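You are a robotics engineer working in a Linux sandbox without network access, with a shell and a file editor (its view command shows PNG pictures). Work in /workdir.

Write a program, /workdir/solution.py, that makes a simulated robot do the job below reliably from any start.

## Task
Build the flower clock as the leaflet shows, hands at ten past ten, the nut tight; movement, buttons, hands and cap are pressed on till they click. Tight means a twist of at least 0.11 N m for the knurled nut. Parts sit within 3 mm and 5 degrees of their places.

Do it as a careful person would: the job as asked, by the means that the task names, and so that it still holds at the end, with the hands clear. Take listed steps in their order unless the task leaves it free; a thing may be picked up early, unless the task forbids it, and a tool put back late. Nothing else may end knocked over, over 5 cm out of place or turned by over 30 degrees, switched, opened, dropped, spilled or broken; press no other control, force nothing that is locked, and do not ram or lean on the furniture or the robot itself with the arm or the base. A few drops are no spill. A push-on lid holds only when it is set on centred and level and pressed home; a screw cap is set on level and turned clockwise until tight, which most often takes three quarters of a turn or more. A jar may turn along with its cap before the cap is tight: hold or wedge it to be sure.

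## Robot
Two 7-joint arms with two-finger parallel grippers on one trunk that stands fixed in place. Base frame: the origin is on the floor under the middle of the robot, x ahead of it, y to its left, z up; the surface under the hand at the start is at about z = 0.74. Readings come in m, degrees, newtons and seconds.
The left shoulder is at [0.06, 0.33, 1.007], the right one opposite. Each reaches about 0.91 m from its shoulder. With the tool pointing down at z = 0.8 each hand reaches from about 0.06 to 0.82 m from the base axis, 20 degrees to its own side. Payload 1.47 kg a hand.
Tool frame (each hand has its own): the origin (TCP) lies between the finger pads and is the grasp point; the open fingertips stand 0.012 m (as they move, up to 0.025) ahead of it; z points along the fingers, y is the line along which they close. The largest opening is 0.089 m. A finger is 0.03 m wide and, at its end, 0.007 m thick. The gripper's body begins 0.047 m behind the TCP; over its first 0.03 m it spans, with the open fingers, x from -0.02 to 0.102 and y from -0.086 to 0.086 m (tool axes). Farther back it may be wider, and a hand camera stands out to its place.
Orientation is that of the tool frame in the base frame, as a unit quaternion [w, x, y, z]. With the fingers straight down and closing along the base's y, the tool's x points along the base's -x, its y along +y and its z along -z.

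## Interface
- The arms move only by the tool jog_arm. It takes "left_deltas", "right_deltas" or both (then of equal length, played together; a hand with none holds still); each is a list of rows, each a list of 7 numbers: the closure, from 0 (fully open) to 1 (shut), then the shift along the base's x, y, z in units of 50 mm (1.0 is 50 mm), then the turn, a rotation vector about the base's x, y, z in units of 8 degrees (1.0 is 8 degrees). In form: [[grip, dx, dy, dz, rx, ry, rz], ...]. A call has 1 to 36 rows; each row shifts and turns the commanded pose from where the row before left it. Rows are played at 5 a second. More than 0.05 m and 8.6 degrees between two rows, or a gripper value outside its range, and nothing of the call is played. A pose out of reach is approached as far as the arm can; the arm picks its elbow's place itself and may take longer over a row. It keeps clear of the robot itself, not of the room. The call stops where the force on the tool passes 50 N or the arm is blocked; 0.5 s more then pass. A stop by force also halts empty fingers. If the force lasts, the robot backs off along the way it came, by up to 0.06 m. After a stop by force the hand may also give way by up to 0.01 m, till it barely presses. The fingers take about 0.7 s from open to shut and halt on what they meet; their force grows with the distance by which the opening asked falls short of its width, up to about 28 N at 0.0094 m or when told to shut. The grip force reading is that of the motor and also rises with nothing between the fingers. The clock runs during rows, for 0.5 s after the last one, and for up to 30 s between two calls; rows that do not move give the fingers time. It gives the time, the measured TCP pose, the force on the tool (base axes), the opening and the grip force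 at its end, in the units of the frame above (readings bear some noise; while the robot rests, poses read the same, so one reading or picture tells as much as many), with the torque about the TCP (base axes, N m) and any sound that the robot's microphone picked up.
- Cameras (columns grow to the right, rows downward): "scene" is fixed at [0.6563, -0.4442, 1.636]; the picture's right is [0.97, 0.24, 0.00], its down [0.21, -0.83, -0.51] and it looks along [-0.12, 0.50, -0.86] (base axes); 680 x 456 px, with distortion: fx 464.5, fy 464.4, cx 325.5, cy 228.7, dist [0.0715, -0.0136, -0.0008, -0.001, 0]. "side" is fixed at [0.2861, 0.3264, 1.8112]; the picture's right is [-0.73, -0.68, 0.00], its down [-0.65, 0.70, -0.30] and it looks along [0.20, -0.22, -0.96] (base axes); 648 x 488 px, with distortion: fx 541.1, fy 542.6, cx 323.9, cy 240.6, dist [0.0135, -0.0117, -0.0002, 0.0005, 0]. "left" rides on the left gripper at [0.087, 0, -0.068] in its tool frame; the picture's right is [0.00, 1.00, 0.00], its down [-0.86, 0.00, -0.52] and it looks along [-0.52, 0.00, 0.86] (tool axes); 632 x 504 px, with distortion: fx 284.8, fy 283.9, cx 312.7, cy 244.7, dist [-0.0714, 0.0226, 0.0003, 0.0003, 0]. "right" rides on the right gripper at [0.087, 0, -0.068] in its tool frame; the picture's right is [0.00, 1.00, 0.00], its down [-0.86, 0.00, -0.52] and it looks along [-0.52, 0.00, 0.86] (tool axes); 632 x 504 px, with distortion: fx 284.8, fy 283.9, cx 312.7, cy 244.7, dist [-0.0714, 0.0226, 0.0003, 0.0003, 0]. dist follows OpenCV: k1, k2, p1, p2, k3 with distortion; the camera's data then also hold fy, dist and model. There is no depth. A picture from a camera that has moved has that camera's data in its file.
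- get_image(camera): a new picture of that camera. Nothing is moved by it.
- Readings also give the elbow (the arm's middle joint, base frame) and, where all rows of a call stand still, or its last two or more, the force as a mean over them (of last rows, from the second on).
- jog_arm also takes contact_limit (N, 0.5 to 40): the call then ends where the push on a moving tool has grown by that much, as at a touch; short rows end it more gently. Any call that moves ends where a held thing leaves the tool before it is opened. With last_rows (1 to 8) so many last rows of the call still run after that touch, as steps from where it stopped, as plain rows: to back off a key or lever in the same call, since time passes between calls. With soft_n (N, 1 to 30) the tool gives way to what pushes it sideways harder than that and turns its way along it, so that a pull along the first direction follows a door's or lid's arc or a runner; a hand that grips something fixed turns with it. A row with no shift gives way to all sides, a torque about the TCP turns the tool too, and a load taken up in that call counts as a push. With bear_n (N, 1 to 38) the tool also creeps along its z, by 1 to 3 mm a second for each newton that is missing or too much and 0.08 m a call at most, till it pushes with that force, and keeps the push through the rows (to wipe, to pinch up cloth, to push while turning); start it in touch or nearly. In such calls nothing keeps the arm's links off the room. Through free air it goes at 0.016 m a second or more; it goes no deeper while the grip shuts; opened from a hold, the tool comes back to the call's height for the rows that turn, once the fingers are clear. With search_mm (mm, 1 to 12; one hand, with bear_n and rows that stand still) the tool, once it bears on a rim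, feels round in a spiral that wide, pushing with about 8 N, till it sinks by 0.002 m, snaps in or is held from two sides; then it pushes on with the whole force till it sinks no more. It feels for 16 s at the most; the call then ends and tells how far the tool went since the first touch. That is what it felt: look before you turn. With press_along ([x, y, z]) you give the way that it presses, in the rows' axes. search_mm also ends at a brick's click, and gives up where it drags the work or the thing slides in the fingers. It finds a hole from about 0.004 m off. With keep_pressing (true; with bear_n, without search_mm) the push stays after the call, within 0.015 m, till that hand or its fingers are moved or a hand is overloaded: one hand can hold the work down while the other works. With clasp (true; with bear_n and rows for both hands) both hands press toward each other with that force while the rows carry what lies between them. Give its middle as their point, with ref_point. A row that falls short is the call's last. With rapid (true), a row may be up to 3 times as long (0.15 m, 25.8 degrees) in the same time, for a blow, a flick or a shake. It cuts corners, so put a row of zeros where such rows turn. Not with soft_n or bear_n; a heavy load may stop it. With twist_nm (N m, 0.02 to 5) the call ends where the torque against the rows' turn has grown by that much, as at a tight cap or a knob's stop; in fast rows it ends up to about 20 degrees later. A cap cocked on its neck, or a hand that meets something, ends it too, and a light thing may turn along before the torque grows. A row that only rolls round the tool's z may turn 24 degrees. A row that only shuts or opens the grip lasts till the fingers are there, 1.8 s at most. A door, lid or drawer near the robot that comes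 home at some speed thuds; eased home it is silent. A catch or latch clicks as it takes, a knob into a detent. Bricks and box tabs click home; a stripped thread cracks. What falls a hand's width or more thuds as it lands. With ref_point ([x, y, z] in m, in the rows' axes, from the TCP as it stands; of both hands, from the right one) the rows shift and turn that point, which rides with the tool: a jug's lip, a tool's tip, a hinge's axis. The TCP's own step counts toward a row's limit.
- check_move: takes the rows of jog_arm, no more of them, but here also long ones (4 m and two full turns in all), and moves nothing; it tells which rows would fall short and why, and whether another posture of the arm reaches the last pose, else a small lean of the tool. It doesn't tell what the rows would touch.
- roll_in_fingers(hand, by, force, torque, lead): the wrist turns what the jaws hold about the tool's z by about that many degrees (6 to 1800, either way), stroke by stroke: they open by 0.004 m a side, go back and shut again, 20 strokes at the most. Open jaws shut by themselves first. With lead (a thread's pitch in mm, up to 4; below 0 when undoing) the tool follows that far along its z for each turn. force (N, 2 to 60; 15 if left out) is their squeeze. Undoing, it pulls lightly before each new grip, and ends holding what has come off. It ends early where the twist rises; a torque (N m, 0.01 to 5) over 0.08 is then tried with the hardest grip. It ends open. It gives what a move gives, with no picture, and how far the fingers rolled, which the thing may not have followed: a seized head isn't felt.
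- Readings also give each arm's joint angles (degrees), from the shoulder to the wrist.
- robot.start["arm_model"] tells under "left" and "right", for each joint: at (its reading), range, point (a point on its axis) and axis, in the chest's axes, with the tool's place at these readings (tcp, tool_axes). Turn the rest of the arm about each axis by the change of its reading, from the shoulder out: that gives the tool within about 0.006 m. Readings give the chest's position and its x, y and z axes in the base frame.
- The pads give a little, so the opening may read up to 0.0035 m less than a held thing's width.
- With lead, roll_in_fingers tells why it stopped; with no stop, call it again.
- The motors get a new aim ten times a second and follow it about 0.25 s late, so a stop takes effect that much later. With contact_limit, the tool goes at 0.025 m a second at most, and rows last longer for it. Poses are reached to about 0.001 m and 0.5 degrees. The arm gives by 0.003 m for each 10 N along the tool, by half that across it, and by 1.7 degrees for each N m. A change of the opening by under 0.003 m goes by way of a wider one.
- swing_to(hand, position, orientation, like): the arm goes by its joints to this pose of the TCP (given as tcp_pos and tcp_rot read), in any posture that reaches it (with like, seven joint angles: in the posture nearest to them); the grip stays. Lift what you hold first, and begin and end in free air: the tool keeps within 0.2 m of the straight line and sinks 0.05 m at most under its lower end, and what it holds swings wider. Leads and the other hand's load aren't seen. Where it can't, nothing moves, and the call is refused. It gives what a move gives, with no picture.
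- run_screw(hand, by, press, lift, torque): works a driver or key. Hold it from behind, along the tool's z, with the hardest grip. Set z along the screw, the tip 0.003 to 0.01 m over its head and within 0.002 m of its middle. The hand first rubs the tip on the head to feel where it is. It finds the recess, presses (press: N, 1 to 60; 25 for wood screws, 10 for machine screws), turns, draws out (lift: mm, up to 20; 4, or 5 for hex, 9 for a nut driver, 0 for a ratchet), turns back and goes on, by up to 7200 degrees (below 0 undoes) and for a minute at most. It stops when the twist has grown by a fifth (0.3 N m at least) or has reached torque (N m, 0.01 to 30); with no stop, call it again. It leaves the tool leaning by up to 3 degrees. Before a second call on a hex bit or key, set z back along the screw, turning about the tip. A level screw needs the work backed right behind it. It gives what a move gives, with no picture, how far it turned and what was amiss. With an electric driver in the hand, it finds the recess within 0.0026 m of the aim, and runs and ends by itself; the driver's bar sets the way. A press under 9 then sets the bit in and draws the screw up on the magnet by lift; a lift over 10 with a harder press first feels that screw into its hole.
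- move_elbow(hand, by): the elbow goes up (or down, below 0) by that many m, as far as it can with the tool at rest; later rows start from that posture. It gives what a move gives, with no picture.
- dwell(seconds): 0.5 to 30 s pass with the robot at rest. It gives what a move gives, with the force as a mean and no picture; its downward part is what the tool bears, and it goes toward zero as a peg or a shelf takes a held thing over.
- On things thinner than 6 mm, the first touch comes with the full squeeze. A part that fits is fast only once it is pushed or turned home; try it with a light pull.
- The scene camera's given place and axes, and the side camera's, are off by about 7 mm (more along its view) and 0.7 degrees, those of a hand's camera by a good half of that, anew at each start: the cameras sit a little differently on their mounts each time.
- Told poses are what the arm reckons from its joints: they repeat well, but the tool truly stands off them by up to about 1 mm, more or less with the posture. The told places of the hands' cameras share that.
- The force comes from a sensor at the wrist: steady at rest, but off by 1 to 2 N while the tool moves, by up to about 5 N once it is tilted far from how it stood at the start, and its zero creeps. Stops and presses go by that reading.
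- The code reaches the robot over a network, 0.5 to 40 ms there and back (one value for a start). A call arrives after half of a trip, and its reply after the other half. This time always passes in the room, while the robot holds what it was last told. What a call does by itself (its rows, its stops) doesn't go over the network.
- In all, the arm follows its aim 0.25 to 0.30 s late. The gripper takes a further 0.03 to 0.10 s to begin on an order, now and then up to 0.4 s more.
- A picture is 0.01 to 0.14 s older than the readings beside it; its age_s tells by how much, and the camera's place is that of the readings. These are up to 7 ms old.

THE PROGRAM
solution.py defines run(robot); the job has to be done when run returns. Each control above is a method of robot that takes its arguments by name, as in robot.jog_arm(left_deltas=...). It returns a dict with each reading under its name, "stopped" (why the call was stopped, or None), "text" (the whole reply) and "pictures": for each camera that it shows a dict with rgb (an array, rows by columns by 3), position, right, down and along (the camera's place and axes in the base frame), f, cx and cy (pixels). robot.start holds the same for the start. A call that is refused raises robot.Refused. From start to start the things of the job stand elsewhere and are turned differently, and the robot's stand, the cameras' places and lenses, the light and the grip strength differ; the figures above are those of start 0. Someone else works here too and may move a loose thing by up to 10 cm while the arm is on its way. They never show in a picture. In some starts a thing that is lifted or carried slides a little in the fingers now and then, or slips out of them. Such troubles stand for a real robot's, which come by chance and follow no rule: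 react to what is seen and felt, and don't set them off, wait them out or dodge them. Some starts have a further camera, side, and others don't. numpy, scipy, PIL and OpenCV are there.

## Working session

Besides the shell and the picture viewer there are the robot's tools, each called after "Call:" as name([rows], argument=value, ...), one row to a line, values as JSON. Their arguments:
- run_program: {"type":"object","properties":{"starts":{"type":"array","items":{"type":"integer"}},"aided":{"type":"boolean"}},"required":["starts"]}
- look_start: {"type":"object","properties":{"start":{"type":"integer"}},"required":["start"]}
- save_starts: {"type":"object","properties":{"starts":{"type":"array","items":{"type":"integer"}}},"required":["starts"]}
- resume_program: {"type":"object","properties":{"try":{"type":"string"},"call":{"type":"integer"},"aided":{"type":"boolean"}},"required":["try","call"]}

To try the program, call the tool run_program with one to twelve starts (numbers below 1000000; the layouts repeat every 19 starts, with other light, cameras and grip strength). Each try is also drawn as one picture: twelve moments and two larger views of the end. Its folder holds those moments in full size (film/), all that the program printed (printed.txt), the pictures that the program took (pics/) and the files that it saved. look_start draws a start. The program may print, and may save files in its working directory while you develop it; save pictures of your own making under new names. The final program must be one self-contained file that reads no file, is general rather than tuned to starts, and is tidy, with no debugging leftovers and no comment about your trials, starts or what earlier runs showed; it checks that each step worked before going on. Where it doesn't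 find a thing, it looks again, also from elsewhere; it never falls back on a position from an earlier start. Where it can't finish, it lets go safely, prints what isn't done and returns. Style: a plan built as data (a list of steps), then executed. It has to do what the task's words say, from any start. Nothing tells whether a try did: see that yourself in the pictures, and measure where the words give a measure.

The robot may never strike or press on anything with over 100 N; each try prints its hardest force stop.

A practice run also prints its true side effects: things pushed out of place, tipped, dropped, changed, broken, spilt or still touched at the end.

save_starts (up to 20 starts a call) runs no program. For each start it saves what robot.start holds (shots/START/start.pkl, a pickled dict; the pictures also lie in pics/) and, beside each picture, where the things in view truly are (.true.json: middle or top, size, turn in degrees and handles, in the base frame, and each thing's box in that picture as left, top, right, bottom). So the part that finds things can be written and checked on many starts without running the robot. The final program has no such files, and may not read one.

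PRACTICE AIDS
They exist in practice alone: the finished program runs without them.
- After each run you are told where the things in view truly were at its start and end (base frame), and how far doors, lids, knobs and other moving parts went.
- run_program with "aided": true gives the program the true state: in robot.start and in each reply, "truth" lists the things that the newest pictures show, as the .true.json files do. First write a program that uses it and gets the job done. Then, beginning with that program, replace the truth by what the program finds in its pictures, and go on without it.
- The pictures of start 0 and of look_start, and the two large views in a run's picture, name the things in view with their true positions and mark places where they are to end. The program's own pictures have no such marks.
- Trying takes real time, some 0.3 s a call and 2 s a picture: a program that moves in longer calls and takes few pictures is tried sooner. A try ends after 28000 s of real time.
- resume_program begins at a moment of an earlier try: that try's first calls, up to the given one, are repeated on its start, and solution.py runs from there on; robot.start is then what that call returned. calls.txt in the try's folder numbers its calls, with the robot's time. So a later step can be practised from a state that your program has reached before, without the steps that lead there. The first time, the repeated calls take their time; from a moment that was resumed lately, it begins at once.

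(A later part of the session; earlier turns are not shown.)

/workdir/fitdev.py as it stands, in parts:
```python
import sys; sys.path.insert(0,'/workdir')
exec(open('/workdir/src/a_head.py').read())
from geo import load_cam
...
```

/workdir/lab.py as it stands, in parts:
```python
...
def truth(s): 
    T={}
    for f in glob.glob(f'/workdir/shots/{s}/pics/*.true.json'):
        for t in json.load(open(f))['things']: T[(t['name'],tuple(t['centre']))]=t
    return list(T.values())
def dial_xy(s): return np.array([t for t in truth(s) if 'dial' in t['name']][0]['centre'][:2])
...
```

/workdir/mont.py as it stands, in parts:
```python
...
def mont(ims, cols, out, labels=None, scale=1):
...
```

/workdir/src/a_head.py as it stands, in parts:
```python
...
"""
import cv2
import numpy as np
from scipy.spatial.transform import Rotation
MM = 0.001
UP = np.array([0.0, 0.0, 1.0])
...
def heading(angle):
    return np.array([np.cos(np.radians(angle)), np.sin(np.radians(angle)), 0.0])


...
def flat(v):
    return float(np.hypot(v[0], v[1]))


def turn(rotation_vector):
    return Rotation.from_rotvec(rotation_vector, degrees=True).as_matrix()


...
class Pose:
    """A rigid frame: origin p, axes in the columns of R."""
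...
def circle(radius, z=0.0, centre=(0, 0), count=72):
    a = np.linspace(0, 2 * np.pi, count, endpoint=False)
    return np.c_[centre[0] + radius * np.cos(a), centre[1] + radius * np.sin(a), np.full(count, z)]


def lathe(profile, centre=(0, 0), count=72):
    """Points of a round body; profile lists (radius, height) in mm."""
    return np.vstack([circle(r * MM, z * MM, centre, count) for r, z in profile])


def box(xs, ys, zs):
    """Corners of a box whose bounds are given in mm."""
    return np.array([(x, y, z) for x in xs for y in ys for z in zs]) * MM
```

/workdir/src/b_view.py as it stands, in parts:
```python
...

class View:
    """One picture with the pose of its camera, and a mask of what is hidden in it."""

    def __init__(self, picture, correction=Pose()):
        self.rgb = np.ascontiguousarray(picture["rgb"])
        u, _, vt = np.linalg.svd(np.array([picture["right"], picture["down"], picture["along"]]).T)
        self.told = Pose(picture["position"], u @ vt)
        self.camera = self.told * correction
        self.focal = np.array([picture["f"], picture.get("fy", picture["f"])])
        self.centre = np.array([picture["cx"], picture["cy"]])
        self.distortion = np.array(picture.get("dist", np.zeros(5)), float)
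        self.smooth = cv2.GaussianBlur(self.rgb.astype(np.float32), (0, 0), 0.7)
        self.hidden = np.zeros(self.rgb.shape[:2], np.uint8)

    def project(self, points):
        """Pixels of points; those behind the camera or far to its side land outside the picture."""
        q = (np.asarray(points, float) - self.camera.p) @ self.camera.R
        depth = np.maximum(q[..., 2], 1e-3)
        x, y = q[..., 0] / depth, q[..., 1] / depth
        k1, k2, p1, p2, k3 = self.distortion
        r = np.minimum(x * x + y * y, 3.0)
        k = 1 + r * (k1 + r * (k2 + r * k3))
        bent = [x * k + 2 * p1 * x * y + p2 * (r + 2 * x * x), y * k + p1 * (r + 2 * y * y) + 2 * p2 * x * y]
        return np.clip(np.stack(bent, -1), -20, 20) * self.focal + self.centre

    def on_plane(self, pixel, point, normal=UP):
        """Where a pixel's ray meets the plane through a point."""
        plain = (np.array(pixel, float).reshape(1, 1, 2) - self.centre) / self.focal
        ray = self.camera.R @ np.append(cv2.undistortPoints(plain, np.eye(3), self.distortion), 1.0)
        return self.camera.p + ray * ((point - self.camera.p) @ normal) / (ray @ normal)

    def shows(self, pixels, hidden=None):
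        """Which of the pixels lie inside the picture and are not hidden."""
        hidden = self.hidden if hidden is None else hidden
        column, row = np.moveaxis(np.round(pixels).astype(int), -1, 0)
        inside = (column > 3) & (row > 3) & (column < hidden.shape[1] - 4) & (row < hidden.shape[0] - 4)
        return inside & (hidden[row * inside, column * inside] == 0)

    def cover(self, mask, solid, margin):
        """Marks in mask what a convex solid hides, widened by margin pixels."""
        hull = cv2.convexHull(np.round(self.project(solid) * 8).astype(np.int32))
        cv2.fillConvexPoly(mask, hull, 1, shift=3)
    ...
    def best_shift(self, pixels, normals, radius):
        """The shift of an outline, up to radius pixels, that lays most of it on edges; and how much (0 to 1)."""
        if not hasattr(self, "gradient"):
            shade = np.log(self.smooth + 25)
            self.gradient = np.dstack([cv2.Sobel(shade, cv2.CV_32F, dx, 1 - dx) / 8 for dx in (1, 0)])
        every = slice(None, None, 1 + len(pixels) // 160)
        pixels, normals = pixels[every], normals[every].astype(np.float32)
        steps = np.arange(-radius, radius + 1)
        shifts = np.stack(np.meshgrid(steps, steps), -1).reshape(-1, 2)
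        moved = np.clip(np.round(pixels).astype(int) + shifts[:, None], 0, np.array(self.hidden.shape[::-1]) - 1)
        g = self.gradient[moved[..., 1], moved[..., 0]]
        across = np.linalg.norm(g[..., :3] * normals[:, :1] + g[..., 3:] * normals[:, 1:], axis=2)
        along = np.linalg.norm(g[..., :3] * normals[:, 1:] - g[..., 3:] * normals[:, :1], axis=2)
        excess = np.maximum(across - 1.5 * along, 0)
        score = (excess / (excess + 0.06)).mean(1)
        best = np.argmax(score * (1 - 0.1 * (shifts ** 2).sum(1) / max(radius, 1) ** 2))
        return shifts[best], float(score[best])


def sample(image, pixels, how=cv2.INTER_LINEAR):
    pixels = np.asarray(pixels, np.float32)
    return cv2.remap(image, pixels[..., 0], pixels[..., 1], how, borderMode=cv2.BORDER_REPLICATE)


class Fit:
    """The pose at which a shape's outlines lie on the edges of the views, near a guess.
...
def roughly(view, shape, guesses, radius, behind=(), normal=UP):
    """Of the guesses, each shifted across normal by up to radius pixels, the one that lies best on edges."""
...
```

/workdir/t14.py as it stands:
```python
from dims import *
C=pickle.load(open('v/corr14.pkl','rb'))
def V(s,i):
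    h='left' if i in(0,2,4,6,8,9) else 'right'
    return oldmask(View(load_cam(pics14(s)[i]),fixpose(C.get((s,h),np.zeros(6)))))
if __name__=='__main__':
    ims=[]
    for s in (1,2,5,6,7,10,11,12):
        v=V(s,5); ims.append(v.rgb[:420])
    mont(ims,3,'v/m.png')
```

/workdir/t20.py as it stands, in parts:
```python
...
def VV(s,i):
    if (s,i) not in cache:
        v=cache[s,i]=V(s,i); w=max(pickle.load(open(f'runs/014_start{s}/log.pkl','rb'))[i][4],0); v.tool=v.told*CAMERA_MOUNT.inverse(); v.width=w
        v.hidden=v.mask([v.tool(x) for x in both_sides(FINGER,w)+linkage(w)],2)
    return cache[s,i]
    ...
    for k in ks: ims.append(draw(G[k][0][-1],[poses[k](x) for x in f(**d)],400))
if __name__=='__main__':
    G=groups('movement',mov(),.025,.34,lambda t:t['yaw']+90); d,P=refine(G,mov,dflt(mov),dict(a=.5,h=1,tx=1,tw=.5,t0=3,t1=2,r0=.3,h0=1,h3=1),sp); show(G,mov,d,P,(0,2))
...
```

```bash
cd /workdir && python - <<'E'
s=open('src/b_view.py').read()
s=s.replace('''class View:
''','''MAT_RGB = np.array([85.0, 115.0, 99.0])
COLOURS = {  # ranges of hue, saturation and value, in a picture scaled so that the mat has MAT_RGB
    "mat": (138, 168, 0.16, 0.5, 0.1, 9), "dark": (0, 360, 0, 0.16, 0, 0.44), "red": (-10, 11, 0.4, 1, 0.25, 9),
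    "wood": (22, 34, 0.3, 0.65, 0.2, 9), "brass": (35, 52, 0.42, 1, 0.15, 9), "yellow": (39, 66, 0.28, 1, 0.2, 9),
    "purple": (252, 295, 0.13, 1, 0.15, 9), "pink": (322, 358, 0.12, 0.4, 0.35, 9), "blue": (192, 230, 0.15, 1, 0.2, 9),
    "brown": (6, 23, 0.14, 0.45, 0.15, 0.65), "green": (100, 136, 0.16, 0.6, 0.15, 0.7),
    "cream": (20, 80, 0.055, 0.25, 0.45, 9), "glare": (0, 360, 0, 0.4, 0.9, 9), "white": (0, 360, 0, 0.17, 0.55, 9),
    "pansy": (-70, 33, 0.18, 0.55, 0.2, 9), "slate": (195, 320, 0.04, 0.25, 0.25, 9), "rose": (300, 348, 0.2, 1, 0.2, 9),
}


class View:
''')
s=s.replace('''        self.hidden = np.zeros(self.rgb.shape[:2], np.uint8)
''','''        self.hidden = np.zeros(self.rgb.shape[:2], np.uint8)
        self.colour_masks = {}

    @cached_property
    def hsv(self):
        hue, saturation, value = cv2.split(cv2.cvtColor(self.smooth[::4, ::4] / 255, cv2.COLOR_RGB2HSV))
        mat = self.smooth[::4, ::4][(abs(hue - 147) < 33) & (saturation > 0.17) & (value > 0.15)]
        gain = MAT_RGB / np.median(mat, axis=0) if len(mat) > 150 else 1.0
        return cv2.cvtColor((self.smooth * gain / 255).astype(np.float32), cv2.COLOR_RGB2HSV)

    @cached_property
    def gradient(self):
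        shade = np.log(self.smooth + 25)
        return np.dstack([cv2.Sobel(shade, cv2.CV_32F, dx, 1 - dx) / 8 for dx in (1, 0)])

    def coloured(self, names):
        """A mask of the pixels that have one of the colours, given as words."""
        if names not in self.colour_masks:
            mask = np.zeros_like(self.hidden)
            for name in names.split():
                low, high = np.array(COLOURS[name][::2], float), np.array(COLOURS[name][1::2], float)
                mask |= cv2.inRange(self.hsv, low, high) | cv2.inRange(self.hsv, low + (360, 0, 0), high + (360, 0, 0))
            self.colour_masks[names] = mask & 1
        return self.colour_masks[names]

    def scale(self, point):
        """Pixels per metre at a point."""
        return self.focal[0] / max((point - self.camera.p) @ self.camera.R[:, 2], 0.02)
''')
s=s.replace('''        if not hasattr(self, "gradient"):
            shade = np.log(self.smooth + 25)
            self.gradient = np.dstack([cv2.Sobel(shade, cv2.CV_32F, dx, 1 - dx) / 8 for dx in (1, 0)])
''','')
s=s.replace('''    def __init__(self, picture, correction=Pose()):''','''    def __init__(self, picture, correction=Pose()):''')
open('src/b_view.py','w').write(s)
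s=open('src/a_head.py').read()
s=s.replace("import cv2\n","from dataclasses import dataclass\nfrom functools import cached_property\n\nimport cv2\n")
open('src/a_head.py','w').write(s)
E
cat > src/c_parts.py <<'E'


# ---------------------------------------------------------------- the parts

@dataclass(eq=False)
class Kind:
    """What a part looks like. Its origin is the middle of its underside; the dial's lies in its face."""
    name: str
    shape: list                 # convex solids from front to back
    paint: list                 # (points on its top, the colours they have)
    mark: str                   # the colour by which it is first spotted ...
    mark_size: float            # ... the length of that spot ...
    mark_at: tuple              # ... and its place on the part
    radius: float               # half its width where it is gripped
    height: float
    round: bool = True
    underside: str = ""         # for a part that can lie on its side or back: the colour underneath


def on_dial(hour, radius, z=0.0):
    """A point at an hour mark, in the dial's frame (x toward twelve, z up from the face)."""
    return heading(-30.0 * hour) * radius + UP * z


def ring(radius, z, x=0.0):
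    return circle(radius * MM, z * MM, (x * MM, 0), 16)


def round_part(name, profile, hole, paint, mark, underside=""):
    radius, height = max(r for r, _ in profile), profile[-1][1]
    shape = ([lathe([(hole, height)], count=24)] if hole else []) + [lathe(profile, count=36)]
    return Kind(name, shape, [(ring(r, height), colours) for r, colours in paint], mark, 2 * radius * MM,
                (0, 0, 0.8 * height * MM), radius * MM, height * MM, underside=underside)


def button(colour, flower):
    kind = round_part(colour + " button", [(11.9, 0), (11.9, 9.2), (11.6, 9.9), (10.9, 10.2)], 0,
                      [(10.4, colour), (5, flower)], colour, underside=colour)
    kind.shape.insert(0, lathe([(11.6, 9.9)], count=36))
    return kind


def clock_hand(name, colour, hole, blade):
    outline = np.array([(x, side * y, 2.5) for x, y in blade for side in (1, -1)]) * MM
    shape = [lathe([(hole, 4.8)], count=16), lathe([(7.05, 4.8)], count=32), outline,
             lathe([(7.05, 0), (7.05, 4.8)], count=32)]
    length = blade[-1][0]
    paint = [(box(np.linspace(0.3, 0.7, 6) * length, (-2, 2), (2.5,)), colour), (ring(4.8, 4.8), colour + " dark")]
    return Kind(name, shape, paint, colour, length * MM, (0.38 * length * MM, 0, 3 * MM), 7.05 * MM, 4.8 * MM, False)


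PEG_CIRCLE, PEG_HEIGHT = 72 * MM, 3.7 * MM
PEGS = [lathe([(3, 0), (3, 2.8), (2.1, 3.7)], on_dial(hour, PEG_CIRCLE), 16) for hour in range(12)]
DIAL_PRINT = [np.array([(56, 0, 0), (38, 8, 0), (38, -8, 0)]) * MM] + [
    Pose.level((0, 0, 0), 30 * hour)(box((47, 55), (-0.8, 0.8), (0,))) for hour in range(1, 12)]
DIAL = Kind("dial", PEGS + DIAL_PRINT + [lathe([(4.15, 0)], count=24), lathe([(95, 0), (95, -6.6)], count=144)],
            [(ring(89, 0), "cream glare"), (ring(2.5, 0, 44), "red")], "red", 18 * MM, (44 * MM, 0, 0),
            95 * MM, 0.0, False)
CASE = Kind("case",
            [box((28.65, 33.85), (-9, 9), (13.4,)), box((-28.65, 28.65), (-28.65, 28.65), (13.4,)),
             box((-33.85, 33.85), (-33.85, 33.85), (13.4,)), box((66, 76.5), (-12.9, 12.9), (25,)),
             lathe([(70.1, 25)], count=16), lathe([(78, 0), (78, 25)], count=144),
             lathe([(6, 1.8)], (0.1102, 0), 24), lathe([(10.95, 1.8)], (0.1102, 0), 36),
             box((78, 99), (-6.7, 6.7), (1.8,))],
            [(ring(74, 25), "wood"), (ring(8.5, 1.8, 110.2), "brass yellow glare")], "wood", 156 * MM,
            (0, 0, 15 * MM), 78 * MM, 25 * MM, False)
SHAFT = [lathe([(r, low), (r, high)], count=16)
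         for r, low, high in [(1, 44.5, 49.3), (1.6, 39, 44.5), (2.3, 30, 39), (4, 14.1, 29.3)]]
MOVEMENT = Kind("movement", SHAFT + [box((-28, 28), (-28, 28), (14.1,)), box((28, 40), (-8, 8), (0, 11.5)),
                                     box((-28, 28), (-28, 28), (0, 14.1))],
                [(ring(21, 14.1), "dark white"), (ring(3, 11.5, 35), "red")], "red", 18 * MM, (34 * MM, 0, 9 * MM),
                28 * MM, 14.1 * MM, False)
RUBBER_WASHER = round_part("rubber washer", [(13, 0), (13, 1.8)], 4.33, [(7, "dark"), (10.5, "dark")], "dark")
BRASS_WASHER = round_part("brass washer", [(11, 0), (11, 1.6)], 4.33, [(7.5, "brass yellow glare")], "brass yellow")
NUT = round_part("nut", [(12.37, 0), (12.37, 8)], 4.05, [(6.5, "brass yellow glare")], "brass yellow", "brass")
CAP = round_part("cap", [(6.3, 0), (6.3, 8), (5.85, 9.15), (4.8, 9.6)], 0, [(3, "brass yellow glare")],
                 "brass yellow", "brass")
BUTTONS = [button("purple", "white cream glare"), button("yellow", "pansy"), button("pink", "slate"),
           button("blue", "rose")]
HOUR_HAND = clock_hand("hour hand", "brown", 2.49, [(7, 2.95), (16, 6.95), (25.9, 5.6), (40.1, 0)])
MINUTE_HAND = clock_hand("minute hand", "green", 1.86, [(7, 2.6), (22.9, 5.46), (36.7, 4.36), (56.2, 0)])
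KINDS = [DIAL, CASE, MOVEMENT, *BUTTONS, NUT, BRASS_WASHER, RUBBER_WASHER, HOUR_HAND, MINUTE_HAND, CAP]

# The work board; its origin is the middle of the mat, x points to the rail.
BOARD_THICKNESS = 9 * MM
MAT = box((-160, 160), (-420, 420), (0,))
RAIL = box((151, 159), (-420, 420), (0, 22))
FIXTURES = [RAIL, lathe([(52, 0), (52, 17)], (0, 0.3))] + [
    box((x - 16, x + 16), (140, 150), (0, 8)) for x in (-120, -60)] + [
    box((40, 135), (y - 4, y + 4), (0, 8)) for y in (-275, -310)]
DIAL_ON_STAND, DIAL_ON_CASE = 30.5 * MM, 32 * MM
E
cat > src/e_scene.py <<'E'


# ---------------------------------------------------------------- the table and what lies on it

CELL = 2 * MM
MAP_X, MAP_Y = np.arange(0.15, 1.2, CELL), np.arange(-0.75, 0.85, CELL)
NOMINAL_MAT_HEIGHT = 0.749
LEAFLET_SLOPE, LEAFLET_HEIGHT = 1.7, 0.28
FOUND = 0.5


def cells(points):
    """Rows and columns of the map's cells under points."""
    index = np.round((np.asarray(points)[..., :2] - (MAP_X[0], MAP_Y[0])) / CELL).astype(int)
    return np.clip(index[..., 0], 0, len(MAP_X) - 1), np.clip(index[..., 1], 0, len(MAP_Y) - 1)


def stamp(heights, solids):
    """The height map raised to the tops of the solids."""
    heights = heights.copy()
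    for solid in solids:
        row, column = cells(solid)
        patch = heights[row.min():row.max() + 1, column.min():column.max() + 1]
        corners = np.c_[column - column.min(), row - row.min()].astype(np.int32)
        np.maximum(patch, cv2.fillConvexPoly(np.zeros_like(patch), cv2.convexHull(corners), solid[:, 2].max()), patch)
    return heights


def from_above(view, mask, z):
    """A mask of the picture laid onto the map at height z, and the cells that the picture shows."""
    pixels = view.project(np.dstack([*np.meshgrid(MAP_X, MAP_Y, indexing="ij"), np.full((len(MAP_X), len(MAP_Y)), z)]))
    seen = view.shows(pixels)
    return seen & (sample(mask, pixels, cv2.INTER_NEAREST) > 0), seen


def disc(size):
    return cv2.getStructuringElement(cv2.MORPH_ELLIPSE, (size, size))


@dataclass(eq=False)
class Thing:
    """A part as it was last seen. score tells how well it matched, scale from how near it was seen."""
    kind: Kind
    pose: Pose
    score: float = 1.0
    scale: float = 0.0

    @property
    def middle(self):
        return self.pose(UP * self.kind.height / 2)

    @property
    def solids(self):
        return [self.pose(solid) for solid in self.kind.shape]


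def paint_share(view, paint, pose, hidden=None):
    """How much of its paint a part shows at a pose: the least share among the patches in view."""
    shares = []
    for points, colours in paint:
        pixels = view.project(pose(points))
        column, row = np.round(pixels[view.shows(pixels, hidden)]).astype(int).T
        if len(row) > 3:
            shares.append(view.coloured(colours)[row, column].mean())
    return min(shares, default=0.0)


def judge(view, kind, fit, behind=()):
    """The thing that a fit stands for; one that shows its underside is turned over."""
    pose, share = fit.pose, paint_share(view, kind.paint, fit.pose)
    if kind in BUTTONS:
        underside = [(ring(r, kind.height / MM), kind.underside) for r in (5.5, 10)]
        if paint_share(view, underside, pose) > max(share, 0.5):
            share = paint_share(view, underside, pose)
            pose = pose * Pose(UP * kind.height, turn((180, 0, 0)))
    scale = view.scale(pose.p)
    in_view = min(1.0, fit.count / (0.45 * np.pi * kind.radius * scale))
    return Thing(kind, pose, fit.support * min(1.0, 0.25 + share) * np.sqrt(in_view), scale)


def fit_level(view, kind, guesses, doubt, behind=(), height_doubt=1 * MM):
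    """The best match for a level part within doubt of one of the guesses."""
    guess = roughly(view, kind.shape, guesses, int(min(doubt * view.scale(guesses[0].p), 24)) + 1, behind)[0]
    spread = [3 * MM, 3 * MM, height_doubt, 0.01, 0.01, 0.01 if kind.round else 5]
    reaches = (8, 6, 4, 3, 2, 1.5) if kind.radius > 20 * MM else (3, 2, 1.5)
    return judge(view, kind, Fit([view], kind.shape, guess, spread, behind=behind, reaches=reaches))


def fit_tumbled(view, kind, pixel, level, behind):
    """The best match, around a pixel, for a round part that leans, or lies on its side, at a level."""
    guesses = []
    for tilt, yaw in [(tilt, yaw) for tilt in (25, 47, 69, 90, 115) for yaw in range(0, 360, 24)]:
        R = turn(UP * yaw) @ turn((0, tilt, 0))
        height = kind.radius * np.sin(np.radians(tilt)) + kind.height / 2 * abs(R[2, 2])
        middle = view.on_plane(pixel, UP * (level + height))
        if R[:, 2] @ (view.camera.p - middle) > 0:
            guesses.append(Pose(middle - R[:, 2] * kind.height / 2, R))
    radius = int(4 * MM * view.scale(guesses[0].p))
    shifted = sorted((roughly(view, kind.shape, [guess], radius, behind) for guess in guesses), key=lambda s: -s[1])
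    fits = [Fit([view], kind.shape, pose, [3 * MM, 3 * MM, 2 * MM, 12, 12, 0.01], pose.R if False else np.eye(3), behind, (3, 2, 1.5))
            for pose, _ in shifted[:4]]
    return max((judge(view, kind, fit) for fit in fits), key=lambda thing: thing.score)


class Scene:
    """The board, the tall things behind it, and the parts as they were last seen."""

    def __init__(self):
        self.things = []
        self.board = None
        self.fixed = None

    def locate_board(self, views):
        green = np.zeros((len(MAP_X), len(MAP_Y)), np.uint8)
        for view in views:
            green |= from_above(view, view.coloured("mat"), NOMINAL_MAT_HEIGHT)[0]
        _, labels, stats, _ = cv2.connectedComponentsWithStats(cv2.morphologyEx(green, cv2.MORPH_OPEN, disc(5)))
        if len(stats) < 2:
            return False
        mat = np.argwhere(labels == 1 + stats[1:, cv2.CC_STAT_AREA].argmax()).astype(np.float32)
        middle, size, angle = cv2.minAreaRect(mat)
        guess = Pose.level((*(np.array(middle) * CELL + (MAP_X[0], MAP_Y[0])), NOMINAL_MAT_HEIGHT),
                           (angle + (90 if size[0] > size[1] else 0) + 90) % 180 - 90)
        fit = Fit(views, [RAIL[1::2], MAT], guess, [10 * MM, 10 * MM, 5 * MM, 0.01, 0.01, 2],
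                  reaches=(12, 8, 6, 4, 3, 2))
        self.board = fit.pose
        table = np.full(green.shape, self.board.p[2] - BOARD_THICKNESS, np.float32)
        self.fixed = stamp(table + self.tall_things(views), [self.board(solid) for solid in [MAT] + FIXTURES])
        return fit.support > 0.3

    def tall_things(self, views):
        """Heights over the table of the leaflet and whatever else stands behind the board.

        They are paler and warmer than the table, and are taken to rise like the leaflet from their front edge.
        """
        free = np.zeros((len(MAP_X), len(MAP_Y)), bool)
        x, y = np.meshgrid(MAP_X - self.board.p[0], MAP_Y - self.board.p[1], indexing="ij")
        behind_rail = x * self.board.R[0, 0] + y * self.board.R[1, 0] > RAIL[:, 0].max()
        for view in views:
            pale = view.coloured("cream glare") & ~view.mask([self.board(RAIL), self.board(MAT)], 2)
            pale, seen = from_above(view, pale, self.board.p[2] - BOARD_THICKNESS)
            pale = cv2.morphologyEx((pale & behind_rail).astype(np.uint8), cv2.MORPH_CLOSE, disc(3))
            solid = np.zeros_like(pale)
            for outline in cv2.findContours(cv2.morphologyEx(pale, cv2.MORPH_OPEN, disc(5)), cv2.RETR_EXTERNAL,
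                                            cv2.CHAIN_APPROX_SIMPLE)[0]:
                if cv2.contourArea(outline) * CELL ** 2 > (35 * MM) ** 2:
                    cv2.fillPoly(solid, [outline], 1)
            solid = cv2.morphologyEx(solid | (~seen & behind_rail).astype(np.uint8), cv2.MORPH_CLOSE, disc(13))
            free |= solid == 0
        tall = cv2.morphologyEx((behind_rail & ~free).astype(np.uint8), cv2.MORPH_OPEN, disc(7))
        return np.minimum(np.cumsum(tall, axis=0) * tall * CELL * LEAFLET_SLOPE, LEAFLET_HEIGHT).astype(np.float32)

    def heights(self, without=None):
        return stamp(self.fixed, [solid for thing in self.things if thing is not without for solid in thing.solids])

    def known(self, kind):
        return sorted((thing for thing in self.things if thing.kind is kind), key=lambda thing: -thing.score)

    def levels(self, view, kind, pixel):
        """The heights at which a part whose mark shows at a pixel could rest."""
        mat = self.board.p[2]
        if kind in (DIAL, CASE):
            return [mat + DIAL_ON_STAND if kind is DIAL else mat]
        found = []
        for level in (mat - BOARD_THICKNESS, mat, mat + 8 * MM, mat + 17 * MM):
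            around = view.on_plane(pixel, UP * (level + kind.mark_at[2])) + np.vstack([ring(r, 0) for r in (0, 5, 10)])
            if np.any(abs(self.fixed[cells(around)] - level) < 0.5 * MM):
                found.append(level)
        for thing, level, reach in [(t, t.pose.p[2], 95 * MM) for t in self.known(DIAL)] + [
                (t, t.pose.p[2] + 8 * MM, 70 * MM) for t in self.known(CASE) if kind is not DIAL]:
            if flat(view.on_plane(pixel, UP * (level + kind.mark_at[2])) - thing.pose.p) < reach:
                return [level]
        return found

    def spots(self, view, kind, hidden, near, radius):
        """The middles of those patches of a part's mark colour that have about the right size."""
        mask = cv2.morphologyEx(view.coloured(kind.mark) & ~hidden, cv2.MORPH_CLOSE, disc(3))
        if kind.mark in ("dark", "brown", "green", "wood"):
            mask = cv2.morphologyEx(mask, cv2.MORPH_OPEN, disc(3))
        for x, y, w, h, area in cv2.connectedComponentsWithStats(mask)[2][1:]:
            if area < 14:
                continue
            pixel = (x + (w - 1) / 2, y + (h - 1) / 2)
            point = view.on_plane(pixel, self.board.p + UP * kind.mark_at[2])
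            size = kind.mark_size * view.scale(point)
            in_front = 0 < (point - view.camera.p) @ view.camera.R[:, 2] < 0.55
            if in_front and 0.45 < max(w, h) / size < 2.2 and (near is None or flat(point - near) < radius):
                yield pixel, area / size ** 2

    def match(self, view, kind, pixel, level, behind):
        mark = view.on_plane(pixel, UP * (level + kind.mark_at[2]))
        guesses = [Pose.level(mark, yaw) * Pose(-np.array(kind.mark_at)) for yaw in range(0, 1 if kind.round else 360, 8)]
        if kind is CASE:
            guesses = [Pose.level(roughly(view, kind.shape[4:6], guesses[:1], 24)[0].p, guess.yaw) for guess in guesses[:1]]
            guesses = [Pose.level(guesses[0].p, yaw) for yaw in range(0, 360, 4)]
        shares = [paint_share(view, kind.paint, guess) + 0.2 * paint_share(view, kind.paint[:1], guess) for guess in guesses]
        if not kind.round and max(shares) < 0.3:
            return Thing(kind, guesses[0], 0.0)
        return fit_level(view, kind, [guesses[i] for i in np.argsort(shares)[::-1][:5]], 7 * MM, behind)

    def detect(self, view, kinds=KINDS, near=None, radius=0.0):
        """The parts that a picture shows, near a point or anywhere."""
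        found, unclear = [], []
        for kind in kinds:
            large = [thing for thing in found + self.things if thing.kind.radius > max(kind.radius, 20 * MM)
                     and thing.kind is not kind]
            behind = [solid for thing in large for solid in thing.solids] + [self.board(RAIL)]
            for pixel, fill in self.spots(view, kind, view.hidden | view.mask(behind, 2), near, radius):
                levels = self.levels(view, kind, pixel)
                matches = [self.match(view, kind, pixel, level, behind) for level in levels]
                found += [thing for thing in matches if thing.score > FOUND]
                if kind in BUTTONS and levels and fill > 0.2:
                    unclear.append((kind, pixel, levels[-1], behind))
        for kind, pixel, level, behind in unclear:
            spot = view.on_plane(pixel, UP * (level + kind.height))
            if not any(flat(thing.middle - spot) < 12 * MM and thing.score > 0.75 for thing in found):
                found.append(fit_tumbled(view, kind, pixel, level, behind))
        best = []
        for thing in sorted(found, key=lambda thing: -thing.score):
            if thing.score > FOUND and not any(same_place(thing, other) for other in best):
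                best.append(thing)
        return best

    def note(self, things):
        """Enters what was seen; of two things in one place, the one that was seen better stays."""
        for thing in things:
            rivals = [other for other in self.things if same_place(thing, other)]
            if all(thing.score ** 2 * thing.scale > other.score ** 2 * other.scale for other in rivals):
                self.things = [other for other in self.things if other not in rivals] + [thing]


def same_place(a, b):
    return np.linalg.norm(a.middle - b.middle) < 0.8 * min(a.kind.radius + b.kind.radius, 25 * MM)
E
cat > t27.py <<'E'
from t20 import *
def survey(s):
    sc=Scene(); vs=[VV(s,i) for i in (0,1,2,3,5,7)]; t=time.time(); ok=sc.locate_board(vs); t1=time.time()-t
    for v in vs: sc.note(sc.detect(v,[DIAL,CASE]))
    for v in vs: sc.note(sc.detect(v,KINDS[2:]))
    return sc,vs,ok,t1,time.time()-t-t1
def report(s,sc):
    c=dial_xy(s)-[.01,.3]; T=[(t['name'].replace('flower ','').replace('clock ','').replace('knurled ',''),np.array(t['centre'])-(heading(t['yaw']+90)*.006 if 'movem' in t['name'] else 0),t.get('tilt',0)) for t in truth(s)]+[('case',np.r_[c,0],0),('hour hand',np.r_[c+[.07,-.275],0],0),('minute hand',np.r_[c+[.121,-.275],0],0)]
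    used=set(); out=[]; lo=1
    for n,p,ti in T:
        m=[t for t in sc.things if t.kind.name==n and flat(t.middle-p)<.008]
        if not m: out.append(f'MISS {n}{p[:2].round(3)}t{ti:.0f}'); continue
        used.add(m[0]); lo=min(lo,m[0].score)
        if abs(m[0].pose.tilt-ti)>10 or m[0].score<.65 or flat(m[0].middle-p)>.004: out.append(f'{n} t{ti:.0f}/{m[0].pose.tilt:.0f} s{m[0].score:.2f} e{flat(m[0].middle-p)*1000:.0f}')
    out+=[f'+{t.kind.name}{t.middle.round(3)}s{t.score:.2f}t{t.pose.tilt:.0f}' for t in sc.things if t not in used]
    return ' | '.join(out)
if __name__=='__main__':
  ims=[]
  for s in (1,2,3,4,5,6,7,8,10,11,12):
    sc,vs,ok,t1,t2=survey(s)
    print(s,ok,((sc.board.p-[*(dial_xy(s)-[0,.3]),.749])*1000).round(1),round(sc.board.yaw,1),f'{t1:.1f}s {t2:.1f}s',report(s,sc))
    H=sc.heights(); ims.append(cv2.applyColorMap((np.clip((H-.74)/.28,0,1)**.5*255).astype(np.uint8),cv2.COLORMAP_TURBO)[::-1,::-1,::-1][40:470,100:720].copy())
  mont(ims,4,'v/m.png',scale=.75)
E
python t27.py
```

```text
1 True [-0.6 -0.3 -0.5] -0.0 0.4s 10.2s brass washer t0/0 s1.00 e6 | pink button t39/144 s0.86 e2 | +brass washer[0.703 0.019 0.749]s1.00t0 | +cap[0.825 0.958 0.744]s0.75t0 | +rubber washer[0.752 0.759 0.74 ]s0.53t0 | +cap[0.425 0.05  0.744]s1.00t0 | +cap[1.043 0.193 0.744]s0.77t0 | +cap[ 1.05  -0.234  0.744]s0.75t0 | +cap[0.956 0.036 0.744]s0.60t0 | +blue button[ 0.797 -0.298  0.745]s1.00t0 | +cap[0.952 0.218 0.744]s0.65t0 | +cap[0.897 0.081 0.761]s0.62t0 | +nut[ 1.058 -0.052  0.743]s0.93t0 | +cap[0.917 0.065 0.744]s0.87t0 | +cap[0.9   0.059 0.761]s0.76t0 | +brass washer[1.054 0.435 0.74 ]s0.69t0
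2 True [ 0.9 -1.1  0.9] -0.2 0.4s 9.6s brass washer t0/0 s0.88 e4 | MISS nut[0.502 0.265]t0 | +yellow button[0.502 0.266 0.755]s1.00t180 | +cap[0.807 0.206 0.746]s0.92t0 | +yellow button[ 0.715 -0.148  0.753]s0.88t136 | +brass washer[0.881 0.131 0.741]s0.71t0 | +rubber washer[0.652 0.813 0.742]s0.64t0 | +cap[0.904 0.794 0.746]s0.58t0 | +rubber washer[0.901 0.24  0.742]s0.55t0 | +cap[0.951 0.833 0.746]s0.54t0 | +cap[0.873 0.315 0.746]s0.67t0 | +cap[0.805 0.192 0.746]s0.60t0 | +brass washer[0.928 0.301 0.742]s1.00t0 | +pink button[ 0.987 -0.089  0.754]s0.69t107 | +yellow button[ 0.985 -0.122  0.753]s0.69t123 | +brass washer[0.88  0.156 0.742]s0.69t0 | +cap[1.002 0.02  0.746]s0.67t0 | +brass washer[ 0.994 -0.135  0.742]s0.61t0 | +purple button[ 0.982 -0.168  0.753]s0.52t88 | +brass washer[0.767 0.179 0.759]s0.50t0 | +cap[0.835 0.14  0.746]s0.74t0 | +blue button[ 0.632 -0.118  0.755]s0.97t0 | +brass washer[0.994 0.244 0.742]s0.80t0 | +brass washer[0.851 0.056 0.742]s0.76t0 | +pink button[0.986 0.28  0.754]s0.74t112 | +cap[1.004 0.392 0.745]s0.73t0 | +cap[0.916 0.384 0.746]s0.71t0 | +hour hand[0.967 0.015 0.743]s0.61t0 | +cap[0.772 0.158 0.746]s0.58t0 | +cap[0.816 0.258 0.746]s0.56t0 | +cap[0.397 0.304 0.754]s0.86t0 | +minute hand[ 0.62  -0.161  0.752]s0.80t0 | +brass washer[ 0.347 -0.268  0.741]s0.55t0
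3 True [-0.6  0.   0.9] -0.0 0.5s 10.3s rubber washer t0/0 s0.99 e5 | MISS nut[0.652 0.215]t0 | purple button t0/23 s0.86 e6 | yellow button t48/45 s0.89 e6 | minute hand t0/0 s0.95 e8 | +yellow button[0.891 0.761 0.754]s0.70t103 | +cap[0.67  0.628 0.746]s0.64t0 | +rubber washer[0.739 0.778 0.742]s0.58t0 | +rubber washer[0.755 0.85  0.742]s0.53t0 | +rubber washer[0.789 0.734 0.742]s0.50t0 | +yellow button[0.652 0.218 0.755]s0.98t180 | +cap[0.753 0.329 0.755]s1.00t0 | +nut[ 1.061 -0.078  0.745]s0.97t0 | +brass washer[ 1.12  -0.134  0.742]s0.88t0 | +nut[1.014 0.144 0.745]s0.63t0 | +blue button[ 0.474 -0.324  0.746]s1.00t0 | +nut[ 0.489 -0.19   0.745]s0.67t0
4 True [ 0.3 -0.1 -1. ] -0.2 0.5s 11.4s rubber washer t0/0 s0.57 e6 | MISS brass washer[0.542 0.215]t0 | MISS nut[0.479 0.146]t0 | hour hand t0/0 s0.91 e4 | +brass washer[0.703 0.068 0.749]s1.00t0 | +cap[ 0.895 -0.108  0.744]s0.90t0 | +cap[0.825 0.868 0.744]s0.53t0 | +blue button[ 0.411 -0.255  0.744]s1.00t0 | +cap[ 1.013 -0.107  0.743]s0.81t0 | +cap[ 0.9   -0.076  0.744]s0.67t0 | +cap[ 1.108 -0.254  0.743]s0.64t0 | +cap[0.855 0.003 0.744]s0.82t0 | +brass washer[ 1.01  -0.121  0.74 ]s0.79t0 | +cap[0.898 0.109 0.744]s0.65t0 | +nut[1.11  0.275 0.743]s0.54t0 | +cap[1.127 0.29  0.744]s0.54t0 | +brass washer[0.54  0.223 0.749]s0.96t0 | +cap[ 0.858 -0.034  0.744]s0.93t0 | +cap[0.663 0.276 0.753]s0.92t0 | +cap[1.131 0.1   0.743]s0.92t0 | +nut[ 0.967 -0.18   0.743]s0.87t0 | +cap[1.013 0.299 0.744]s0.71t0 | +brass washer[ 1.02  -0.239  0.74 ]s0.71t0 | +purple button[ 1.126 -0.089  0.751]s0.69t50 | +yellow button[ 1.126 -0.051  0.752]s0.62t73 | +cap[0.828 0.074 0.761]s0.57t0 | +blue button[1.122 0.027 0.751]s0.56t48 | +brass washer[0.908 0.048 0.74 ]s0.52t0 | +yellow button[0.477 0.145 0.753]s1.00t180 | +cap[ 0.892 -0.046  0.744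]s0.92t0
5 True [ 0.8 -1.3  0.4] -0.1 0.4s 11.2s rubber washer t0/0 s0.85 e4 | brass washer t0/0 s0.94 e7 | pink button t42/180 s0.57 e2 | pink button t0/20 s0.97 e1 | minute hand t0/0 s0.86 e4 | +pink button[0.435 0.11  0.761]s0.96t40 | +blue button[ 0.829 -0.097  0.753]s0.75t138 | +cap[0.646 0.657 0.745]s0.65t0 | +yellow button[0.596 0.807 0.753]s0.59t66 | +pink button[0.433 0.085 0.763]s0.80t39 | +cap[0.905 0.2   0.745]s0.61t0 | +yellow button[ 1.125 -0.104  0.755]s0.87t114 | +cap[0.718 0.357 0.754]s0.83t0 | +cap[1.075 0.316 0.745]s0.83t0 | +yellow button[0.692 0.131 0.762]s0.67t56 | +brass washer[ 1.145 -0.119  0.742]s0.56t0 | +yellow button[0.8   0.758 0.753]s0.55t100 | +cap[0.875 0.216 0.745]s0.53t0 | +brass washer[0.701 0.118 0.75 ]s0.96t0 | +brass washer[0.958 0.061 0.741]s0.76t0 | +brass washer[1.003 0.02  0.741]s0.68t0 | +cap[1.055 0.392 0.745]s0.64t0 | +cap[1.083 0.551 0.745]s0.62t0 | +cap[0.872 0.166 0.745]s0.61t0 | +cap[0.933 0.266 0.745]s0.60t0 | +blue button[ 0.418 -0.261  0.746]s1.00t0
6 True [0.7 1.4 0.2] 0.0 0.4s 11.1s MISS nut[0.471 0.11 ]t0 | purple button t39/0 s0.89 e3 | minute hand t0/0 s0.92 e6 | +brass washer[0.699 0.074 0.75 ]s1.00t0 | +blue button[0.468 0.019 0.754]s0.98t0 | +cap[ 0.839 -0.229  0.745]s0.70t0 | +yellow button[0.535 0.684 0.752]s0.65t131 | +rubber washer[0.764 0.716 0.741]s0.64t0 | +yellow button[0.689 0.867 0.753]s0.64t108 | +cap[0.64  0.548 0.745]s0.54t0 | +yellow button[0.674 0.852 0.754]s0.53t64 | +cap[ 0.849 -0.204  0.745]s0.69t0 | +cap[0.724 0.277 0.754]s0.95t0 | +pink button[ 1.143 -0.203  0.754]s0.73t108 | +cap[0.941 0.046 0.745]s0.56t0 | +pink button[ 1.157 -0.214  0.745]s0.53t0 | +brass washer[ 0.979 -0.18   0.741]s0.53t0 | +cap[0.942 0.229 0.745]s0.65t0 | +cap[0.884 0.078 0.745]s0.81t0 | +brass washer[ 1.018 -0.1    0.741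]s0.68t0 | +nut[ 0.972 -0.049  0.744]s0.67t0 | +hour hand[ 1.021 -0.048  0.743]s0.54t0 | +rubber washer[1.089 0.521 0.742]s0.53t0 | +yellow button[0.471 0.109 0.755]s1.00t180 | +cap[0.918 0.067 0.745]s0.83t0
7 True [1.1 0.4 1.2] 0.1 0.4s 11.9s rubber washer t0/0 s0.89 e6 | MISS nut[0.602 0.165]t0 | pink button t0/180 s0.94 e1 | +cap[0.643 0.601 0.746]s0.75t0 | +brass washer[0.736 0.637 0.742]s0.64t0 | +rubber washer[0.649 0.65  0.742]s0.64t0 | +yellow button[0.557 0.499 0.754]s0.57t107 | +blue button[ 0.5   -0.404  0.759]s0.79t32 | +yellow button[0.602 0.168 0.756]s1.00t180 | +yellow button[0.914 0.869 0.754]s0.88t55 | +brass washer[0.702 0.023 0.751]s0.86t0 | +blue button[ 1.157 -0.191  0.754]s0.61t63 | +rubber washer[0.755 0.651 0.742]s0.56t0 | +cap[ 1.16  -0.279  0.746]s0.56t0 | +yellow button[0.691 0.032 0.763]s0.52t64 | +pink button[1.152 0.296 0.754]s0.77t116 | +purple button[1.152 0.219 0.754]s0.74t66 | +cap[0.864 0.07  0.763]s0.64t0 | +cap[0.928 0.207 0.746]s0.61t0 | +brass washer[ 1.05  -0.124  0.742]s0.76t0 | +brass washer[0.862 0.12  0.759]s0.71t0 | +brass washer[1.058 0.417 0.741]s0.69t0 | +hour hand[ 1.044 -0.068  0.744]s0.62t0 | +cap[0.452 0.201 0.755]s0.86t0 | +minute hand[ 0.724 -0.261  0.752]s0.81t0 | +rubber washer[ 0.867 -0.406  0.743]s0.53t0 | +nut[ 0.724 -0.276  0.762]s0.51t0
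8 True [ 0.1  1.2 -1.1] -0.1 0.4s 11.3s brass washer t0/0 s1.00 e5 | yellow button t36/33 s0.98 e6 | purple button t180/29 s0.69 e2 | +cap[0.643 0.603 0.744]s0.61t0 | +nut[0.925 0.166 0.743]s0.83t0 | +nut[0.938 0.108 0.743]s0.92t0 | +brass washer[1.067 0.268 0.74 ]s0.86t0 | +yellow button[ 1.143 -0.15   0.751]s0.81t132 | +yellow button[0.913 0.869 0.752]s0.79t57 | +cap[ 0.969 -0.159  0.744]s0.76t0 | +hour hand[ 1.019 -0.206  0.742]s0.71t0 | +purple button[ 1.144 -0.198  0.751]s0.58t84 | +rubber washer[0.756 0.653 0.74 ]s0.54t0 | +cap[0.95  0.094 0.761]s0.76t0 | +cap[0.878 0.169 0.744]s0.63t0 | +blue button[ 0.518 -0.126  0.753]s1.00t0 | +cap[0.528 0.232 0.753]s0.94t0 | +brass washer[0.98  0.002 0.74 ]s0.87t0 | +brass washer[1.003 0.066 0.74 ]s0.80t0 | +cap[0.88  0.125 0.744]s0.76t0 | +pink button[1.087 0.216 0.744]s0.73t0 | +brass washer[ 1.033 -0.048  0.74 ]s0.72t0 | +brass washer[1.077 0.493 0.74 ]s0.58t0 | +brass washer[0.898 0.169 0.74 ]s0.54t0 | +brass washer[0.7   0.019 0.749]s1.00t0 | +cap[0.913 0.12  0.744]s0.83t0 | +rubber washer[ 0.862 -0.397  0.74 ]s0.54t0
10 True [ 0.8 -0.3 -0.3] 0.1 0.5s 9.6s MISS nut[0.471 0.339]t0 | pink button t0/180 s0.94 e1 | +yellow button[0.889 0.982 0.753]s0.83t49 | +nut[ 1.073 -0.154  0.76 ]s0.59t0 | +brass washer[ 1.094 -0.18   0.74 ]s0.57t0 | +cap[ 0.789 -0.005  0.761]s0.56t0 | +brass washer[ 0.853 -0.106  0.74 ]s0.55t0 | +pink button[1.081 0.252 0.751]s0.76t93 | +brass washer[1.086 0.217 0.741]s0.73t0 | +cap[0.835 0.063 0.745]s0.61t0 | +cap[0.732 0.114 0.744]s1.00t0 | +pink button[1.094 0.03  0.752]s0.94t132 | +brass washer[ 1.102 -0.007  0.74 ]s0.78t0 | +blue button[1.096 0.07  0.752]s0.59t46 | +brass washer[ 0.969 -0.19   0.74 ]s0.58t0 | +cap[1.025 0.343 0.745]s0.57t0 | +brass washer[0.844 0.097 0.74 ]s0.57t0 | +purple button[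 1.089 -0.045  0.753]s0.53t65 | +yellow button[0.471 0.338 0.754]s1.00t180 | +yellow button[0.645 0.117 0.754]s1.00t180 | +blue button[ 0.396 -0.166  0.745]s0.92t0
11 True [ 0.7  0.1 -0.1] 0.1 0.5s 11.1s rubber washer t0/0 s1.00 e7 | brass washer t0/0 s1.00 e6 | MISS nut[0.652 0.215]t0 | MISS blue button[0.497 0.129]t0 | MISS pink button[ 0.496 -0.018]t0 | hour hand t0/0 s0.89 e4 | minute hand t0/0 s0.93 e6 | +cap[0.674 0.629 0.745]s0.70t0 | +pink button[ 0.5   -0.01   0.745]s1.00t0 | +blue button[0.501 0.14  0.745]s1.00t0 | +blue button[0.494 0.119 0.761]s1.00t134 | +yellow button[0.651 0.214 0.755]s1.00t180 | +cap[0.541 0.318 0.754]s0.81t0 | +nut[ 1.086 -0.07   0.744]s0.64t0 | +cap[0.871 0.849 0.744]s0.59t0 | +blue button[ 0.749 -0.05   0.754]s1.00t0 | +brass washer[ 1.105 -0.079  0.741]s0.98t0 | +cap[1.088 0.295 0.745]s0.75t0 | +cap[0.967 0.143 0.745]s0.56t0 | +nut[ 1.05  -0.125  0.744]s1.00t0 | +brass washer[ 1.112 -0.176  0.741]s0.89t0 | +brass washer[0.876 0.102 0.741]s0.80t0 | +brass washer[1.085 0.358 0.741]s0.74t0 | +rubber washer[ 0.917 -0.357  0.741]s0.60t0
12 True [ 0.8  0.4 -0.6] 0.3 0.5s 11.0s rubber washer t0/0 s0.86 e6 | minute hand t0/0 s0.89 e5 | +rubber washer[0.689 0.757 0.741]s0.54t0 | +brass washer[ 0.902 -0.164  0.74 ]s0.90t0 | +pink button[ 1.047 -0.182  0.753]s0.71t102 | +brass washer[ 1.049 -0.23   0.741]s0.54t0 | +blue button[ 0.538 -0.391  0.754]s0.83t0 | +cap[ 0.689 -0.034  0.753]s0.81t0 | +cap[0.941 0.249 0.744]s0.56t0 | +yellow button[1.046 0.312 0.753]s0.55t87 | +cap[0.996 0.315 0.744]s0.73t0 | +cap[1.094 0.31  0.744]s0.69t0 | +cap[1.015 0.476 0.744]s0.56t0 | +yellow button[0.646 0.021 0.754]s1.00t180 | +brass washer[ 0.685 -0.396  0.74 ]s0.58t0
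```

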